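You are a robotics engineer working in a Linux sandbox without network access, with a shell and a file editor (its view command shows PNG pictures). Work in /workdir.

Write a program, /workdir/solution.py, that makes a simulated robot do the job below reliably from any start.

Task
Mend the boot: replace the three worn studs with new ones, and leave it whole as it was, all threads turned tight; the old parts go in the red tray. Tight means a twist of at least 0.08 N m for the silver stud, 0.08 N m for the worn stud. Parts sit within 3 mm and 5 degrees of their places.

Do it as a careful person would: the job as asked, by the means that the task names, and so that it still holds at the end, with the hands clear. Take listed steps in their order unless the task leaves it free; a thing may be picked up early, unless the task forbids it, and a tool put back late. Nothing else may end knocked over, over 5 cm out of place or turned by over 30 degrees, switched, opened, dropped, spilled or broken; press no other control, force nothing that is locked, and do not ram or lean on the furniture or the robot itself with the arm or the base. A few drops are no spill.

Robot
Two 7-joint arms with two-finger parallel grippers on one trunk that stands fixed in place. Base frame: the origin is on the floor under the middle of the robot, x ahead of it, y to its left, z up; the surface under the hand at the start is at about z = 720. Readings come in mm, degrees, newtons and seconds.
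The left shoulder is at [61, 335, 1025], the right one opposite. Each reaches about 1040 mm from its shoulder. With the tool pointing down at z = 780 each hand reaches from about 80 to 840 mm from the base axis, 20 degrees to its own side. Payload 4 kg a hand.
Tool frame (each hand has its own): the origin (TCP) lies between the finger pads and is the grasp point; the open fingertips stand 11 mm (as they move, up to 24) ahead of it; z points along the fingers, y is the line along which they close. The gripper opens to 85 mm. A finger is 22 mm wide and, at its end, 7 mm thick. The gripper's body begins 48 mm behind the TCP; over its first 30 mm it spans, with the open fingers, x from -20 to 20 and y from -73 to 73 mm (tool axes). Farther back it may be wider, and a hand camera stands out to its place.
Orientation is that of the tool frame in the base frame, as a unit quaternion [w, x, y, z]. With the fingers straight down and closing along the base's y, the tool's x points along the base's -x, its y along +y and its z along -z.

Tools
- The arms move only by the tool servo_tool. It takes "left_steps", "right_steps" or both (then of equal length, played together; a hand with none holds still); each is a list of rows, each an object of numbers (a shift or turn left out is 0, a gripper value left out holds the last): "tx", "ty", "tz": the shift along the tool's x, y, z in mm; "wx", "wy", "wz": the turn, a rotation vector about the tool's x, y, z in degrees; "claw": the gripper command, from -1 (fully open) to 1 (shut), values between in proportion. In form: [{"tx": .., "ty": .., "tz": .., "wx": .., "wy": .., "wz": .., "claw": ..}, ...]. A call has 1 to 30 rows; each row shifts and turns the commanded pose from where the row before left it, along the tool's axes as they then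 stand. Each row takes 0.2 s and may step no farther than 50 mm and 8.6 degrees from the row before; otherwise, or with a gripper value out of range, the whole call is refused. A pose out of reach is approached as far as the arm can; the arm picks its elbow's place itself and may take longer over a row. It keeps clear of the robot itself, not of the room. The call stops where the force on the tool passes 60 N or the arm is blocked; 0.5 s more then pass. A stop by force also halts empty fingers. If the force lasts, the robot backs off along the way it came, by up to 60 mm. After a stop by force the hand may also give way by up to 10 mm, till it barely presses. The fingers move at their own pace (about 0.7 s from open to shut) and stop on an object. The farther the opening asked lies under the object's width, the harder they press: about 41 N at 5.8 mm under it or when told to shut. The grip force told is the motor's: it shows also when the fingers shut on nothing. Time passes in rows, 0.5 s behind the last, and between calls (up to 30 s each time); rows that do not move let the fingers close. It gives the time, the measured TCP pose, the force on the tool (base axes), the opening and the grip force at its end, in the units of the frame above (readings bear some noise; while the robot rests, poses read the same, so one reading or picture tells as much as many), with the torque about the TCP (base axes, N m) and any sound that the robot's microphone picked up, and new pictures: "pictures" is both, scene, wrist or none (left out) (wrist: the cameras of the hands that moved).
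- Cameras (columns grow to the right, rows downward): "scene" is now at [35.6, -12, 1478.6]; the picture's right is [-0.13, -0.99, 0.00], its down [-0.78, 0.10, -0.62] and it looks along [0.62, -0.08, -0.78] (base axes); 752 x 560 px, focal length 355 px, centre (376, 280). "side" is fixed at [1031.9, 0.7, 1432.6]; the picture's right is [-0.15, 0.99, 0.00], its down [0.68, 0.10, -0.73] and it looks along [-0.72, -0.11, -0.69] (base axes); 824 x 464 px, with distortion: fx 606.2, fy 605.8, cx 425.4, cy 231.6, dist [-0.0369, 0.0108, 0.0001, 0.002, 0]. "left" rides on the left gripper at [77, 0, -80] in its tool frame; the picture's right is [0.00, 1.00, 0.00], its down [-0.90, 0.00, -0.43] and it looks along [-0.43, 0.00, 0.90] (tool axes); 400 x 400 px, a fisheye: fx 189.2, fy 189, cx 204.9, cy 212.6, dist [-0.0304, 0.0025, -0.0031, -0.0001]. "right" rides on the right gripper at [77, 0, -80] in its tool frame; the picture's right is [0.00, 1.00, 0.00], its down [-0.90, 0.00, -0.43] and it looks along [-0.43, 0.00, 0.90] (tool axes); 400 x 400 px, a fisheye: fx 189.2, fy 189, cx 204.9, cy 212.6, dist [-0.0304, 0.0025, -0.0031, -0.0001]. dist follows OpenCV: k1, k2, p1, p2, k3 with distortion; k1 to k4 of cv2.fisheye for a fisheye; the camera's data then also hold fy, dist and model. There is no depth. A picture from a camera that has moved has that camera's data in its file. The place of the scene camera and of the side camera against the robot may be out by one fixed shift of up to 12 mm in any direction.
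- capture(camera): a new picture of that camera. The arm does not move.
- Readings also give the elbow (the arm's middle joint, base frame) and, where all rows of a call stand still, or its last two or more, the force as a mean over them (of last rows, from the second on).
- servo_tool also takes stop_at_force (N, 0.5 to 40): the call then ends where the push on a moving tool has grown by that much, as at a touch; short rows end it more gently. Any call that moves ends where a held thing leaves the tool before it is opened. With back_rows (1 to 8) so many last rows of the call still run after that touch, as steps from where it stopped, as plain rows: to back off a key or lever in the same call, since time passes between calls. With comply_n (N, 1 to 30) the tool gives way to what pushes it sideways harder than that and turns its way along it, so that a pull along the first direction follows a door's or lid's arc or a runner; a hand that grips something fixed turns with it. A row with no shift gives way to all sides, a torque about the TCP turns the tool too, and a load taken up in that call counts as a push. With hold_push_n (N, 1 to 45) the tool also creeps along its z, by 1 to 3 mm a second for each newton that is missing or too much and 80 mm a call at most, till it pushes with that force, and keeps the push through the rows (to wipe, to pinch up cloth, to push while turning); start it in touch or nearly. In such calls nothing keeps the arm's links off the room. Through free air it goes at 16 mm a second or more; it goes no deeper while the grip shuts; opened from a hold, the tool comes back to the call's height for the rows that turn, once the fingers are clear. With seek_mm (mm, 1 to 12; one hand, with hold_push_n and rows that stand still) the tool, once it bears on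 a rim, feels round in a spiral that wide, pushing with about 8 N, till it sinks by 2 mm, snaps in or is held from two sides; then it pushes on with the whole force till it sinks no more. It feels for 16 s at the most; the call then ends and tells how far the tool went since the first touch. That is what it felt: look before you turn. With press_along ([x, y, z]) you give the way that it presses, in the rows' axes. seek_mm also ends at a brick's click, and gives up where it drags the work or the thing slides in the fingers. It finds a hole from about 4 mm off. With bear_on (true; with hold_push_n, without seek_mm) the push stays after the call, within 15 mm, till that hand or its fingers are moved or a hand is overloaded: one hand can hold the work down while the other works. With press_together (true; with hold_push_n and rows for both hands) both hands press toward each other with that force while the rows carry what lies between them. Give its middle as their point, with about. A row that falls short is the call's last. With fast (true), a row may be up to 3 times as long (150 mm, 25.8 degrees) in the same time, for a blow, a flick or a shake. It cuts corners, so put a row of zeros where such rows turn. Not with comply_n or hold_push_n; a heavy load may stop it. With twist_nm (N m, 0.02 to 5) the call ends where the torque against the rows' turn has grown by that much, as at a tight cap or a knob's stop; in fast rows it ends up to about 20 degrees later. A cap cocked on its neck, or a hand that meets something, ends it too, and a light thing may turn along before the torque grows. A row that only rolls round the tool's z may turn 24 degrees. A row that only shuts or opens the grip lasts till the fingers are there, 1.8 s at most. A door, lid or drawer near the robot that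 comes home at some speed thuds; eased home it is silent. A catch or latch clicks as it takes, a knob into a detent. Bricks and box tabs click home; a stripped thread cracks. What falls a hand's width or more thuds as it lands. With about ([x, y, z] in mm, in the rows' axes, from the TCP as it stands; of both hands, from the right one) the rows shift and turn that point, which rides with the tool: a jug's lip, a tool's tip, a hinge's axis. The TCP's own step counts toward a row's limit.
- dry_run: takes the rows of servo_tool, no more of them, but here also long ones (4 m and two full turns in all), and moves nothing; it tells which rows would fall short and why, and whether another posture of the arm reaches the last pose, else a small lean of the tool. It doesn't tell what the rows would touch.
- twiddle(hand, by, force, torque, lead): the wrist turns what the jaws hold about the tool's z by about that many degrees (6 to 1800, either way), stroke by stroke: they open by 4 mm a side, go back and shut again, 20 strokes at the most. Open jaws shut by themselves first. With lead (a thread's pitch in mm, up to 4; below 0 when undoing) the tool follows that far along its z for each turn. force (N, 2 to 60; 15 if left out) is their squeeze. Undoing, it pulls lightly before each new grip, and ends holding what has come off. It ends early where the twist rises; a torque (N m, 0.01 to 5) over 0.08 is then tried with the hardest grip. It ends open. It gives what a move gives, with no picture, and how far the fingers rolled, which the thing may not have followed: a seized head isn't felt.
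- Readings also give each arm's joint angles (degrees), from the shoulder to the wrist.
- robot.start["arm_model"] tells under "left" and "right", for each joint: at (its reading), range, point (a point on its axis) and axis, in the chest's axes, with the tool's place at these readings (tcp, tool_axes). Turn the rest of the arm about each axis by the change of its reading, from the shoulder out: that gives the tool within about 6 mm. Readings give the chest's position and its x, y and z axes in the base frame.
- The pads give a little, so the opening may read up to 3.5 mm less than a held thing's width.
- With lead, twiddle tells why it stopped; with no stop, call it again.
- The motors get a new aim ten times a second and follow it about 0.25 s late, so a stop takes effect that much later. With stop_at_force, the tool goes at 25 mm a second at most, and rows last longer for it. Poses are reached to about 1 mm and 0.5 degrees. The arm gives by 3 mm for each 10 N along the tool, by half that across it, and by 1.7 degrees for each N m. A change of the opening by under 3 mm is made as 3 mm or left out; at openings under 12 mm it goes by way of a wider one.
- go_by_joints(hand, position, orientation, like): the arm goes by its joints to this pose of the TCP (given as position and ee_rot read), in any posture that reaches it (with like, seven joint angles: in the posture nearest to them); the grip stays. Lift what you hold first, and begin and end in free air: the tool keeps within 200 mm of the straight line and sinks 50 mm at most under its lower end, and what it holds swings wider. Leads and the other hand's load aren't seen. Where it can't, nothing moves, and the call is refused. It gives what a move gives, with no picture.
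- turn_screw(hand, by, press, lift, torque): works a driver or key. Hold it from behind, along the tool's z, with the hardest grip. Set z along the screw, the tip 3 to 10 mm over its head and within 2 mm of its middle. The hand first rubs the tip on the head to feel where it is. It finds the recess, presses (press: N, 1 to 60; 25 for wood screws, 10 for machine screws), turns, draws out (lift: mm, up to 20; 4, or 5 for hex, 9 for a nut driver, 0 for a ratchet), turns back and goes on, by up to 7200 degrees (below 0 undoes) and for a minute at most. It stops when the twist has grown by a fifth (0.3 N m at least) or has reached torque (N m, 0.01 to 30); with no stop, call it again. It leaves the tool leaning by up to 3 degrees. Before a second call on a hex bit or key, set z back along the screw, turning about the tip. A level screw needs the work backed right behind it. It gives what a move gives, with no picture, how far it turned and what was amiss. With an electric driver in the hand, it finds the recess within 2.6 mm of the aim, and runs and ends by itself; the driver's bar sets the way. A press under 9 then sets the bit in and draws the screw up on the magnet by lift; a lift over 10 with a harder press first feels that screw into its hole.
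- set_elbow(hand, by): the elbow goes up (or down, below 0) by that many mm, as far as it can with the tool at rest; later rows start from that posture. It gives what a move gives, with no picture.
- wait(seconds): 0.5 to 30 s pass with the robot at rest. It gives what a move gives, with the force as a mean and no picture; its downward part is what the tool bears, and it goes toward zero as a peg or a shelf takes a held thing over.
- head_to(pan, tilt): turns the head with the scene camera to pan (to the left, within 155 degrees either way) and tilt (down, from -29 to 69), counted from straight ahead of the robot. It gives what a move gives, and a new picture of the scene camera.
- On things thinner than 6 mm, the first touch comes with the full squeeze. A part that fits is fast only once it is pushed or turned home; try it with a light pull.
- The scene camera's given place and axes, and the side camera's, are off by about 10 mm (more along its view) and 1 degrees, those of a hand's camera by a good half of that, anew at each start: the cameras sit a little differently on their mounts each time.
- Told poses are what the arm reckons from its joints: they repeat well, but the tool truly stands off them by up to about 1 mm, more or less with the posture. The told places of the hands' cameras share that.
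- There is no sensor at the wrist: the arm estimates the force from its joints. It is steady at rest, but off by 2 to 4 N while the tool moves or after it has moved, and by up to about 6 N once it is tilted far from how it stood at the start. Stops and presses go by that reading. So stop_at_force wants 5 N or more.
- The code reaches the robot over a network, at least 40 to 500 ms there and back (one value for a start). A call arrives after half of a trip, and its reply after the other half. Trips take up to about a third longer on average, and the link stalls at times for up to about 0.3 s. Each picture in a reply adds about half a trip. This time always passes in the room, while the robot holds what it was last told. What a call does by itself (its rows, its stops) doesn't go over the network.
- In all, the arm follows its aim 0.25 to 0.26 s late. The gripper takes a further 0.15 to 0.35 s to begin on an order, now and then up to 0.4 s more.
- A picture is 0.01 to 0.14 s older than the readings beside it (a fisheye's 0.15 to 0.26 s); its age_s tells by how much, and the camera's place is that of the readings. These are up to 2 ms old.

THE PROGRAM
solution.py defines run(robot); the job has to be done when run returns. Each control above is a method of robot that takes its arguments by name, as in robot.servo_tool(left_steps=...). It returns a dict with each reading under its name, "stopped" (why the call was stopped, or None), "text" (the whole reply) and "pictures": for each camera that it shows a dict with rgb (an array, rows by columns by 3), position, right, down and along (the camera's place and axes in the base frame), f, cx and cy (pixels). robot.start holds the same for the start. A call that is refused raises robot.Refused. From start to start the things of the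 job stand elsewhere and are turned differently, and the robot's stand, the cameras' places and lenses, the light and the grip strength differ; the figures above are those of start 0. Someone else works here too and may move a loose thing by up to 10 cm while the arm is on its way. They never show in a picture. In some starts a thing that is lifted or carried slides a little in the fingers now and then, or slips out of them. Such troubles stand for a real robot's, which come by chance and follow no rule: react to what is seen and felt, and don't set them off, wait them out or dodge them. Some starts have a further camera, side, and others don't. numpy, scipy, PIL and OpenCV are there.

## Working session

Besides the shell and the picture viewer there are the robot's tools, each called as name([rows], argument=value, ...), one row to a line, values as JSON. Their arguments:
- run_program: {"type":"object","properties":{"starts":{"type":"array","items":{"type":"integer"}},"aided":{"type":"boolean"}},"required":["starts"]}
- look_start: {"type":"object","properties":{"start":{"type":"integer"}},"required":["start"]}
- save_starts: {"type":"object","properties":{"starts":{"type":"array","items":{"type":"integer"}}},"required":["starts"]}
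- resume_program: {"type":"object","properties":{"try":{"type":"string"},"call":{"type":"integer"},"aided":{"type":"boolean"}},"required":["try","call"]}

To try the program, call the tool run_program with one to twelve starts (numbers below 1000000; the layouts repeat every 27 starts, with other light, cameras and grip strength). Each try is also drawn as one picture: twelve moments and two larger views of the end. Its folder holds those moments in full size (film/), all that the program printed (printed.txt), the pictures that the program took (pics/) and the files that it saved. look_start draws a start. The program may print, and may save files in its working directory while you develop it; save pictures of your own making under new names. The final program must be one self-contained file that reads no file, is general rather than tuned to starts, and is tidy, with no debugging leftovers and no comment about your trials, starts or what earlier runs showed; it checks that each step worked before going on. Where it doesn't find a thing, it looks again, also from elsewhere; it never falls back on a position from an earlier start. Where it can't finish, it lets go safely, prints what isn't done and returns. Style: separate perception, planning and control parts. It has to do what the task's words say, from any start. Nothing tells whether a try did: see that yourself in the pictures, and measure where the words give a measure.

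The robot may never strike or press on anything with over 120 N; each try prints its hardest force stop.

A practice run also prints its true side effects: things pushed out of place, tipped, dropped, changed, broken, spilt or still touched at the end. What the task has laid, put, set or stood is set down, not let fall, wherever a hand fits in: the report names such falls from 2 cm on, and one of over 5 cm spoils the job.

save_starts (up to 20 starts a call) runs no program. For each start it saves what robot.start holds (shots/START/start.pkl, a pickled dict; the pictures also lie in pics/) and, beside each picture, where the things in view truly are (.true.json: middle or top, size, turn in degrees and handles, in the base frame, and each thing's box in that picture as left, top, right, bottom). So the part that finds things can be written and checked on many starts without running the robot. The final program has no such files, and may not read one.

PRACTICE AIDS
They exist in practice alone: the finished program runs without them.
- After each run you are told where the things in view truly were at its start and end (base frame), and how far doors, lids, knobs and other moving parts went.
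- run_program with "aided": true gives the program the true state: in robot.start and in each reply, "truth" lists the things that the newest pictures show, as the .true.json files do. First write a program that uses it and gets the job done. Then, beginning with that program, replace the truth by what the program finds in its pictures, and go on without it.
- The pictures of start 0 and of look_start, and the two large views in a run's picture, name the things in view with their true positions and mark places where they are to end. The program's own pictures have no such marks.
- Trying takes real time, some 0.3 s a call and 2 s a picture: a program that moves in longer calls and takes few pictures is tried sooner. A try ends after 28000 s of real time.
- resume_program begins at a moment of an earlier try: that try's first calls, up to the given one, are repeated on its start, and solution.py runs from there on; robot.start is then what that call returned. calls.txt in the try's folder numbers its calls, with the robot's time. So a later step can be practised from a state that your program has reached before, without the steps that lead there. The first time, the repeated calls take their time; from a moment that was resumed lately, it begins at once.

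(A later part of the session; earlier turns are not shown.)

```bash
cd /workdir && cat src/26_search.py src/30_room.py
```

```text
# ======================================================================================================
# Perception: searching the bench
# ======================================================================================================

def redness(view):
    image = blur(np.log(view.rgb[..., 0] + 6) - np.log(view.rgb[..., 1] + 6), 0.6)
    return image - np.median(image[view.layer(open_part) > 0])


def small_spots(image):
    disc = cv2.getStructuringElement(cv2.MORPH_ELLIPSE, (17, 17))
    return blur(cv2.morphologyEx(blur(image, 1.0), cv2.MORPH_TOPHAT, disc), 1.5)


def grey_spots(view):
    return small_spots(view.layer(blueness)) * cv2.erode(view.layer(not_black), np.ones((3, 3)))


def dark_spots(view):
    return small_spots(view.layer(darkness))


def past_boot(view, boot, points):
    """Which points the view shows without the boot in between."""
    sole = drawn((200, 400), SOLE * (1.04, 1.15) + (200, 100))
    free = view.shows(points)
    for z in boot.p[2] - np.array([0, 40, 80]):
        share = np.maximum((z - points[..., 2:]) / (view.camera.p[2] - points[..., 2:]), 0)
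        crossing = boot.local(points + share * (view.camera.p - points))[..., :2] + (200, 100)
        free &= (lookup(sole, crossing) < 0.5) | (share[..., 0] == 0)
    return free


def bench_grid(boot, cell, border=130):
    """Places on and round the board, in the boot's frame."""
    x, y, half_x, half_y = BOARD
    return boot(grid(np.arange(x - half_x - border, x + half_x + border, cell),
                     np.arange(y - half_y - border, y + half_y + border, cell)))


def spot_studs(views, bench, kind):
    """Places where a loose stud of this kind may lie, the likeliest first: (strength, place)."""
    cell = 3.0
    places = bench_grid(bench.boot, cell)
    heights = np.full(places.shape[:2], bench.table, np.float32)
    for outline, top in bench.surfaces():
        drawn(None, (bench.boot.local(outline) - bench.boot.local(places[0, 0]))[:, :2] / cell, top, heights)
    places[..., 2] = heights + 11
    dark = (heights > bench.boot.p[2] - 1) | (kind == 'worn')
    total = weight = 0
    for view in views:
        weights = past_boot(view, bench.boot, places) * (1.6 / view.pixel_size(places)).clip(max=1.2) ** 4
        total += weights * np.where(dark, 0.4 * view.sample(view.layer(dark_spots), places),
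                                    view.sample(view.layer(grey_spots), places))
        weight += weights
    strength = total / (weight + 0.25)
    peaks = (strength == ndimage.maximum_filter(strength, 9)) & (strength > 0.05)
    spots = [(value * bench.likelihood(place), place - 2.5 * UP) for value, place in zip(strength[peaks], places[peaks])]
    return sorted(spots, key=lambda spot: -spot[0])


def find_studs(views, bench, kind, count=8):
    """The loose studs of this kind that the pictures may show, the likeliest first."""
    found = []
    for strength, place in spot_studs(views, bench, kind)[:count]:
        clear = [view for view in views if past_boot(view, bench.boot, place + at_height(ring(10, 6), 0)).all()]
        if clear and strength > 0.02:
            stud = StudFit(sorted(clear, key=lambda view: view.pixel_size(place))[:3], kind, place, bench).search(4.5)
            found.append((strength * min(stud.score, 1.2), stud))
    return [stud for _, stud in sorted(found, key=lambda pair: -pair[0]) if stud.score > 0.5]


def find_tray(views, bench):
    """The pose of the red tray's underside, or None if the pictures do not show all of it."""
    cell = 1.5
    places = at_height(bench_grid(bench.boot, cell), bench.table + BOARD_TOP + TRAY_RIM)
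    red = seen = 0
    for view in views:
        weights = past_boot(view, bench.boot, places) / view.pixel_size(places) ** 4
        red += weights * (view.sample(view.layer(redness), places) > 0.35)
        seen += weights
    labels, count = ndimage.label(ndimage.binary_opening(ndimage.binary_fill_holes(red > 0.7 * seen), iterations=2))
    for label in range(1, count + 1):
        middle, size, yaw = cv2.minAreaRect(places[labels == label][:, :2].astype(np.float32))
        if np.abs(np.sort(size)[::-1] - 2 * np.array(TRAY_HALF)).max() < 9:
            return Pose.flat(*middle, bench.height_under_tray(middle), yaw + 90 * (size[1] > size[0]))
    return None


def tray_contents(view, tray):
    """The places of the things that lie in the tray, or None if the tray is not where it was."""
    cell = 1.0
    places = tray(at_height(grid(*[np.arange(-half + 8, half - 7, cell) for half in TRAY_HALF]), TRAY_FLOOR + 8))
    shown, red = view.shows(places), view.sample(view.layer(redness), places)
    if shown.mean() < 0.25 or (red[shown] > 0.25).mean() < 0.6:
        return None
    things = ndimage.binary_opening(shown & (red < 0.5 * np.median(red[shown])), iterations=3)
    labels, count = ndimage.label(things)
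    found = []
    for label in range(1, count + 1):
        blob = places[labels == label]
        blob = blob[np.argsort(blob @ np.linalg.svd(blob - blob.mean(0), full_matrices=False)[2][0])]
        found += [part.mean(0) for part in np.array_split(blob, max(1, round(len(blob) * cell ** 2 / 330)))]
    return found


def brownness(views, boot):
    """For each socket, how much browner than the sole the stud in it looks."""
    total = weight = 0
    for view in views:
        studs = boot(SOCKETS)[:, None] + at_height(ring(3.5, 8), 11)
        sole = boot(grid(np.arange(50, 80, 5), np.arange(-12, 13, 6)).reshape(-1, 2))
        sole = np.vstack([sole, boot(grid(np.arange(-130, -85, 5), [-4, 0]).reshape(-1, 2))])
        if view.shows(sole).any():
            white = np.median(view.sample(view.layer(blueness), sole[view.shows(sole)]))
            weights = view.shows(studs).all(1) / view.pixel_size(studs[:, 0]) ** 2
            total += weights * (white - view.sample(view.layer(blueness), studs).mean(1))
            weight += weights
    return total / (weight + 1e-6)
# ======================================================================================================
# Planning: what stands where, what the arm can reach and the ways there
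# ======================================================================================================

@dataclass
class Bench:
    """What is known of the work place. The boot's pose is that of its sole, the block's that of its top."""
    table: float
    boot: Pose
    block: Pose
    tray: Pose = None
    loose: list = field(default_factory=list)

    def surfaces(self):
        """The level tops that a stud may lie on, as (outline, height), lowest first."""
        tops = [(self.boot(box(*BOARD)), self.table + BOARD_TOP)]
        if self.tray:
            tops.append((self.tray(box(0, 0, *TRAY_HALF)), self.tray.p[2] + TRAY_FLOOR))
        return tops + [(self.boot(box(*PLATE)), self.table + PLATE_TOP),
                       (self.block(box(0, 0, *BLOCK[2:])), self.block.p[2]), (self.boot(SOLE), self.boot.p[2])]

    def solids(self, without=None):
        """All obstacles as upright prisms (outline, height), but for the stud at `without`."""
        prisms = self.surfaces() + [(self.boot(SOLE * (1.03, 1.1)), self.boot.p[2])]
        if self.tray:
            (a, b), half = TRAY_HALF, TRAY_WALL / 2
            walls = [box(s * (a - half), 0, half, b) for s in (-1, 1)] + [box(0, s * (b - half), a, half) for s in (-1, 1)]
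            prisms += [(self.tray(wall), self.tray.p[2] + TRAY_RIM) for wall in walls]
        studs = [(place, 10, place[2] + 17) for place in self.boot(SOCKETS)]
        studs += [(stud.middle, 12, stud.middle[2] + 12) for stud in self.loose]
        return prisms + [(place[:2] + ring(radius), top) for place, radius, top in studs
                         if without is None or apart(place, without) > 12]

    def height_at(self, place):
        return max([self.table] + [top for outline, top in self.surfaces() if inside(outline, place) >= 0])

    def in_tray(self, place):
        return self.tray is not None and inside(self.tray(box(0, 0, *TRAY_HALF)), place) > -3

    def likelihood(self, place):
        """How likely a spot in a picture is a loose stud, going by its place alone."""
        if apart(self.boot(SOCKETS), place).min() < 15:
            return 0.0
        if self.in_tray(place) or inside(self.boot(box(*PLATE)), place) > -3:
            return 0.3
        return 1 / (1 + (min(inside(self.boot(box(*BOARD)), place), 0) / 80) ** 2)

    def height_under_tray(self, middle):
        return self.table + BOARD_TOP * (inside(self.boot(box(*BOARD)), middle) > 0)


def inside(outline, place):
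    """How far a place lies inside an outline; below 0 outside."""
    return cv2.pointPolygonTest(outline[:, :2].astype(np.float32), (float(place[0]), float(place[1])), True)


class Room:
    """Distances to the obstacles on the bench."""
    SIZE = 1000

    def __init__(self, bench, without=None):
        self.floor = bench.table
        self.corner = bench.boot.p[:2] - self.SIZE / 2
        self.layers = []
        free = np.ones((self.SIZE, self.SIZE), np.uint8)
        prisms = sorted(bench.solids(without), key=lambda prism: -prism[1])
        for top, group in itertools.groupby(prisms, key=lambda prism: round(prism[1])):
            for outline, _ in group:
                drawn(None, outline[:, :2] - self.corner, 0, free)
            self.layers.append((top, cv2.distanceTransform(free, cv2.DIST_L2, 5)))
        self.top = self.layers[0][0]

    def distance(self, points, above=-np.inf):
        """From points to the nearest obstacle that is higher than `above`."""
        cells = np.clip(points[..., :2] - self.corner + 0.5, 0, self.SIZE - 1).astype(int)
        z = points[..., 2]
        nearest = z - self.floor if self.floor > above else np.full(z.shape, 1000.0)
        for top, aside in self.layers:
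            if top > above:
                nearest = np.minimum(nearest, np.hypot(aside[cells[..., 1], cells[..., 0]], np.maximum(z - top, 0)))
        return nearest

    def in_sight(self, eye, target, size=10.0):
        along = np.arange(3 * size, length(eye - target), 5.0)
        return self.distance(target + along[:, None] * unit(eye - target)).min() > size


def hand_balls(gap):
    """Balls (x, y, z, radius) in tool axes that mark the skin of the gripper, its camera and the wrist."""
    points = []
    for part in gripper_parts(gap):
        lower, upper = part[:4], part[4:]
        spacing = 6 if lower[0, 2] > 0 else 13
        for share in np.linspace(0, 1, math.ceil((lower[0, 2] - upper[0, 2]) / spacing) + 1):
            corners = lower + share * (upper - lower)
            points += [*corners, *(corners[[0, 1, 2]] + corners[[2, 3, 3]]) / 2]
    points += itertools.product((-54, -40), (-17, 0, 17), (-84, -104, -123))
    balls = [(*point, 0) for point in points] + [(84, 0, -94, 26), (50, 0, -105, 22)]
    balls += [(47, y, -162, 30) for y in (-25, 25)]
    return np.array(balls + [(0, 0, z, 46) for z in np.linspace(-125, -WRIST_TO_TCP, 7)])


class Linkage:
    """The reach of one arm, reckoned with its elbow up."""
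    ROLL_LIMIT = 160.0

    def __init__(self, shoulder):
        self.shoulder = np.array(shoulder, float)

    def outward(self, place):
        return azimuth(np.asarray(place)[:2] - self.shoulder[:2])

    @staticmethod
    def wrist(pose):
        return pose.p - WRIST_TO_TCP * pose.z

    def stretch(self, pose):
        return length(self.wrist(pose) - self.shoulder)

    def elbow(self, pose):
        along = unit(self.wrist(pose) - self.shoulder)
        span = min(self.stretch(pose), UPPER_ARM + FOREARM - 1)
        foot = (span ** 2 + UPPER_ARM ** 2 - FOREARM ** 2) / (2 * span)
        return self.shoulder + foot * along + math.sqrt(max(UPPER_ARM ** 2 - foot ** 2, 0)) * unit(UP - along[2] * along)

    def wrist_angles(self, pose):
        """The wrist's three angles: the forearm's twist, the bend, and the roll (0: camera facing outward)."""
        elbow = self.elbow(pose)
        forearm = unit(self.wrist(pose) - elbow)
        hinge = unit(np.cross(elbow - self.shoulder, forearm))
        twist = azimuth((pose.z @ np.cross(hinge, forearm), pose.z @ hinge))
        return twist, angle_between(forearm, pose.z), azimuth(forearm @ pose.R)

    def roll(self, pose):
        return self.wrist_angles(pose)[2]

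    def joints(self, pose):
        """About the joint angles of a right arm with the tool pointing down at this pose."""
        upper, fore = self.elbow(pose) - self.shoulder, self.wrist(pose) - self.elbow(pose)
        _, bend, roll = self.wrist_angles(pose)
        return np.array([self.outward(pose.p), angle_between(upper, UP), 0, angle_between(upper, fore), 0, bend, roll])

    def reaches(self, pose):
        twist, bend, roll = self.wrist_angles(pose)
        return self.stretch(pose) <= REACH and abs(twist) < 130 and 30 < bend < 110 and abs(roll) <= self.ROLL_LIMIT

    def within_reach(self, pose, about=None):
        """The pose, leaned as far as it takes to keep both the elbow and the wrist from going straight."""
        too_far = self.stretch(pose) > REACH
        axis = level(self.outward(pose.p) + (-90 if too_far else 90))
        for lean in range(0, 50, 2):
            leaned = pose.turned(lean * axis, about)
            twist, bend, _ = self.wrist_angles(leaned)
            if self.stretch(leaned) <= REACH if too_far else bend > 30 and abs(twist) < 130:
                break
        return leaned

    def clearance(self, room, poses, gap, above=-np.inf):
        """The least distance of the hand and the forearm from the obstacles, over all poses."""
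        balls = hand_balls(gap)
        shares = np.linspace(0.15, 0.9, 6)[:, None]
        centres = np.array([np.vstack([pose(balls[:, :3]), self.wrist(pose) * (1 - shares) + self.elbow(pose) * shares])
                            for pose in poses])
        return (room.distance(centres, above) - np.r_[balls[:, 3], np.full(len(shares), 46)]).min()

    def column(self, pose, z):
        """The poses from this one straight up to the height z, kept within reach."""
        rise = max(z - pose.p[2], 0)
        return [self.within_reach(pose.shifted(height * UP)) for height in np.linspace(0, rise, math.ceil(rise / 30) + 1)]

    def glide(self, start, goal):
        """Poses along the straight line to the goal, turning the way round that the wrist allows."""
        (swing, facing), (goal_swing, goal_facing) = swing_and_facing(start.R), swing_and_facing(goal.R)
        roll_change = self.roll(goal) - self.roll(start)
        turn = roll_change + wrap(goal_facing - facing - roll_change)
        count = max(1, math.ceil(length(goal.p - start.p) / 40), math.ceil(math.hypot(turn, length(goal_swing - swing)) / 8))
        return [self.within_reach(Pose(start.p + share * (goal.p - start.p),
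                                       spin(swing + share * (goal_swing - swing)) @ pointing(facing + share * turn)))
                for share in np.linspace(0, 1, count + 1)]

    def route(self, room, start, goal, gap, margin=18.0):
        """A way up, across and down, as low as the obstacles allow: a list of legs."""
        if self.clearance(room, [goal], gap) < 2:
            raise Trouble('there is no room for the hand at the next pose')
        margin = min([margin] + [0.9 * self.clearance(room, [end], gap) for end in (start, goal)])
        lowest = max(start.p[2], goal.p[2])
        for z in (None, *np.arange(lowest, max(lowest, room.top) + 160, 20)):
            up, down = ([end] if z is None else self.column(end, z) for end in (start, goal))
            across = self.glide(up[-1], down[-1])
            dense = [Pose((a.p + b.p) / 2, a.R) for a, b in zip(across, across[1:])] + across
            needed = margin if length(up[-1].p - down[-1].p) < 30 else max(margin, 15)
            if self.clearance(room, dense, gap) >= max(needed, 4):
                return [leg for leg in (up[1:], across[1:], down[-2::-1]) if leg]
        raise Trouble('there is no free way to the next pose')
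```

```bash
cd /workdir && cat src/34_plans.py; ls runs/ | tail; wc runs/015_start*/trace.txt
```

```text
# ======================================================================================================
# Planning: views, grasps and turns
# ======================================================================================================

def pose_to_view(linkage, spot):
    """The tool pose that has its camera at `spot`, facing outward and looking down."""
    return linkage.within_reach(tool_with(spot, CAMERA, pointing(linkage.outward(spot), 25)), spot)


def survey_poses(linkage, bench):
    """Poses from which the hand's camera sees both sides of the boot and all of the board."""
    targets = bench.boot([(-170, 125), (30, 125), (230, 100), (240, -150), (30, -150), (-170, -150)])
    return [pose_to_view(linkage, at_height(target - 35 * level(linkage.outward(target)), bench.table + 310))
            for target in targets]


def poses_round(linkage, room, target, gap, rolls, nearest=60, aheads=(25, 60, 0)):
    """Tool poses that show the target from near by, one for each roll of the wrist that leaves room."""
    chosen = []
    for roll in rolls:
        for depth, extra, ahead in itertools.product(range(nearest, 260, 25), (0, -20, 20, -40, 40), aheads):
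            R = pointing(linkage.outward(target) + roll + extra)
            pose = linkage.within_reach(tool_with(target, (ahead, 0, depth), R), target)
            if (linkage.reaches(pose) and room.in_sight(pose(CAMERA), target)
                    and linkage.clearance(room, linkage.column(pose, room.top + 50), gap) > 15):
                chosen.append(pose)
                break
    return chosen


def cheapest(linkage, room, options, ground, enough=8.0):
    """Of options (cost, pose, opening, ...) the one that is cheap, in reach and has room from above."""
    best, least = None, np.inf
    for option in sorted(options, key=lambda option: option[0]):
        cost, pose, opening = option[:3]
        if cost >= least:
            break
        if not linkage.reaches(pose):
            continue
        for poses in ([pose], linkage.column(pose, room.top + 50)):
            spare = min(linkage.clearance(room, poses, opening, ground + 1), enough)
            total = cost + 4 * (1 - spare / enough) ** 2 if spare >= 1 else np.inf
            if total >= least:
                break
        else:
            best, least = option, total
    return best


def lowest_tip(pose, gap):
    return pose(np.vstack(gripper_parts(gap)[:2]))[:, 2].min()


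def level_lean(axis):
    """The tool's lean at which an axis that is fixed in it lies level."""
    return wrap(azimuth((axis[0], axis[2])), 180)


def plan_pick(linkage, room, stud, ground):
    """A grasp from above for a loose stud: (pose, opening)."""
    hexagon = stud.pose((0, 0, HEX_HEIGHT / 2))
    if 15 < stud.tilt < 165:
        ways = [(0, stud.heading + turn, hexagon, CORNERS) for turn in (0, 180)]
        ways += [(3, stud.heading + turn, stud.middle, SHAPES[stud.kind].top + PIN_LENGTH) for turn in (-90, 90)]
    else:
        ways = [(0, stud.heading + turn, hexagon, FLATS) for turn in range(30, 360, 60)]
    options = []
    for (cost, facing, target, width), lean, side_lean, offset, spare in itertools.product(
            ways, range(-30, 31, 10), (0, -7, 7), (0, -3, 3, -5, 5), (14, 9, 5)):
        pose = tool_with(target, (offset, 0, FINGERTIP), pointing(facing, lean, side_lean))
        sink = min((lowest_tip(pose, width + spare) - ground - 1.5) / -pose.z[2], 10)
        if sink >= 3:
            cost += abs(lean) / 15 + abs(side_lean) / 5 + abs(offset) / 5 + (14 - spare) / 8
            cost += abs(wrap(facing - linkage.outward(target))) / 400
            if stud.kind == 'new' and width <= CORNERS:
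                cost += max(abs(level_lean(stud.pose.z @ pose.R)) - 30, 0) / 8
            options.append((cost, pose.shifted(sink * pose.z), width + spare))
    best = cheapest(linkage, room, options, ground)
    if best is None:
        raise Trouble('there is no room to grip the stud')
    return best[1:]


RAISE_LEAN, RAISE_OPENING = 62.0, 32.0


def raising_grasp(stud_pose, ground):
    """The leaning grasp on a stud that lies flat: the fingertips take the hexagon and leave the pin free."""
    facing = azimuth(stud_pose.z) + 180
    reach = 2 * PAD_HALF * math.cos(math.radians(RAISE_LEAN)) - 1.4
    low_corner = at_height(stud_pose.p - reach * level(facing), ground + 0.8)
    return tool_with(low_corner, (-PAD_HALF, 0, FINGERTIP), pointing(facing, RAISE_LEAN))


def raising_cost(linkage, room, stud_pose, ground):
    """How awkward the leaning grasp is for the arm; infinite where it cannot be made."""
    pose = raising_grasp(stud_pose, ground)
    twist, bend, _ = linkage.wrist_angles(pose)
    if not linkage.reaches(pose):
        return np.inf
    spare = linkage.clearance(room, [pose, pose.shifted(30 * UP)], RAISE_OPENING, ground + 1)
    if spare < 10:
        return np.inf
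    return (max(linkage.stretch(pose) - 660, 0) / 40 + max(abs(twist) - 95, 0) / 20 + max(abs(bend - 75) - 20, 0) / 15
            + max(60 - spare, 0) / 25)


def plan_laying(linkage, raiser, room, bench, held, kind):
    """The pose that lays a held stud on the block, turned so that the arm `raiser` can raise it."""
    axis, ground = held.z, bench.block.p[2]
    lean = np.clip(level_lean(axis), -30, 45) if abs(axis[1]) < 0.7 else 0
    options = []
    for spot, heading in itertools.product((-25, 25), range(0, 360, 10)):
        place = bench.block((spot, 0))
        awkward = [raising_cost(raiser, room, resting(kind, place, heading + slack, 90, ground), ground) for slack in (-12, 12)]
        R = pointing(heading - azimuth(pointing(0, lean) @ axis), lean)
        pose = tool_with(place, held(SHAPES[kind].middle), R)
        lowest = min(lowest_tip(pose, CORNERS), (pose * held)(SHAPES[kind].edges[0])[:, 2].min())
        cost = min(max(awkward), 20) + (spot > 0) + abs(linkage.roll(pose)) / 400
        options.append((cost, pose.shifted((ground - lowest) * UP), RAISE_OPENING))
    best = cheapest(linkage, room, options, ground, 20)
    if best is None:
        raise Trouble('there is no room on the block')
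    return best[1]


def plan_standing(linkage, room, bench, held, facing):
    """The pose that has a held stud upright with its pin's end at the mouth of a hole: (pose, hole)."""
    lean = azimuth((-held.z[2], held.z[0]))
    options = []
    for hole, turn in itertools.product(bench.block(HOLES), (0, -30, 30, -60, 60)):
        pose = tool_with(hole, held((0, 0, -PIN_LENGTH)), pointing(facing + turn, lean))
        cost = abs(turn) / 60 + apart(hole, bench.block((-25, 0))) / 40 + apart(hole, linkage.shoulder) / 100
        options.append((cost, pose, RAISE_OPENING, hole))
    best = cheapest(linkage, room, options, bench.block.p[2], 20)
    if best is None:
        raise Trouble("there is no room at the block's holes")
    return best[1], best[3]


def plan_drop(linkage, room, tray, held, taken):
    """The pose that sets a held worn stud on the tray's floor, away from the places already taken."""
    floor, shape = tray.p[2] + TRAY_FLOOR, SHAPES['worn']
    options = []
    for x, y, turn, lean in itertools.product((-30, 0, 30), (-12, 0, 12), range(0, 360, 30), (0, 15, 30)):
        place = tray((x, y))
        pose = tool_with(place, held(shape.middle), pointing(tray.yaw + turn, lean))
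        lowest = min(lowest_tip(pose, 26), (pose * held)(shape.edges[0])[:, 2].min())
        crowding = sum(max(45 - apart(place, other), 0) / 10 for other in taken)
        cost = crowding + lean / 10 + abs(y) / 24 + 0.5 * (x == 0) + abs(linkage.roll(pose)) / 400
        options.append((cost, pose.shifted((floor - lowest) * UP), 26))
    best = cheapest(linkage, room, options, floor)
    if best is None:
        raise Trouble('there is no room for the hand in the tray')
    return best[1]


@dataclass
class Turning:
    """How a hand turns an upright stud: its lean, and the least and greatest facing it can take."""
    lean: float
    low: float
    high: float
    OPENING = 25.0

    def grip(self, foot, facing, height=2.0):
        """The grasp on the stud whose axis goes through `foot`, with the fingertips `height` above that."""
        offset = -4.0 if self.lean else 0.0
        rise = height + (offset + PAD_HALF) * math.sin(math.radians(self.lean))
        return tool_with(foot + rise * UP, (offset, 0, FINGERTIP), pointing(facing, self.lean))

    def arc(self, foot, start, end, height=2.0):
        count = max(1, math.ceil(abs(end - start) / (8 if self.lean else 12) - 1e-6))
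        return [self.grip(foot, facing, height) for facing in np.linspace(start, end, count + 1)[1:]]

    def first(self, flats, way):
        """The facing at which a stroke starts, lined up with flats that are gripped at the facing `flats`."""
        return self.low + (flats - self.low + 1e-6) % 60 if way > 0 else self.high - (self.high - flats + 1e-6) % 60


def plan_turning(linkage, room, foot):
    """The most upright way to turn the stud at `foot` in long enough strokes."""
    outward = linkage.outward(foot)
    for lean, needed in ((0, 120), (12, 90), (20, 60), (28, 60), (28, 30)):
        turning = Turning(lean, outward, outward)

        def free(turn):
            poses = [turning.grip(foot, outward + side * turn, 10) for side in (-1, 1)]
            return all(map(linkage.reaches, poses)) and linkage.clearance(room, poses, turning.OPENING, foot[2] + 20) > 5

        half = 30 * len(list(itertools.takewhile(free, range(30, 151, 30))))
        if half >= needed:
            return Turning(lean, outward - half, outward + half)
    raise Trouble('the socket is out of reach')
014_start34
014_start36
014_start38
014_start41
014_start42
014_start44
014_start47
015_start0
015_start3
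015_start7
   71   881  5033 runs/015_start0/trace.txt
  256  4223 21691 runs/015_start3/trace.txt
   71   893  5079 runs/015_start7/trace.txt
  398  5997 31803 total
```

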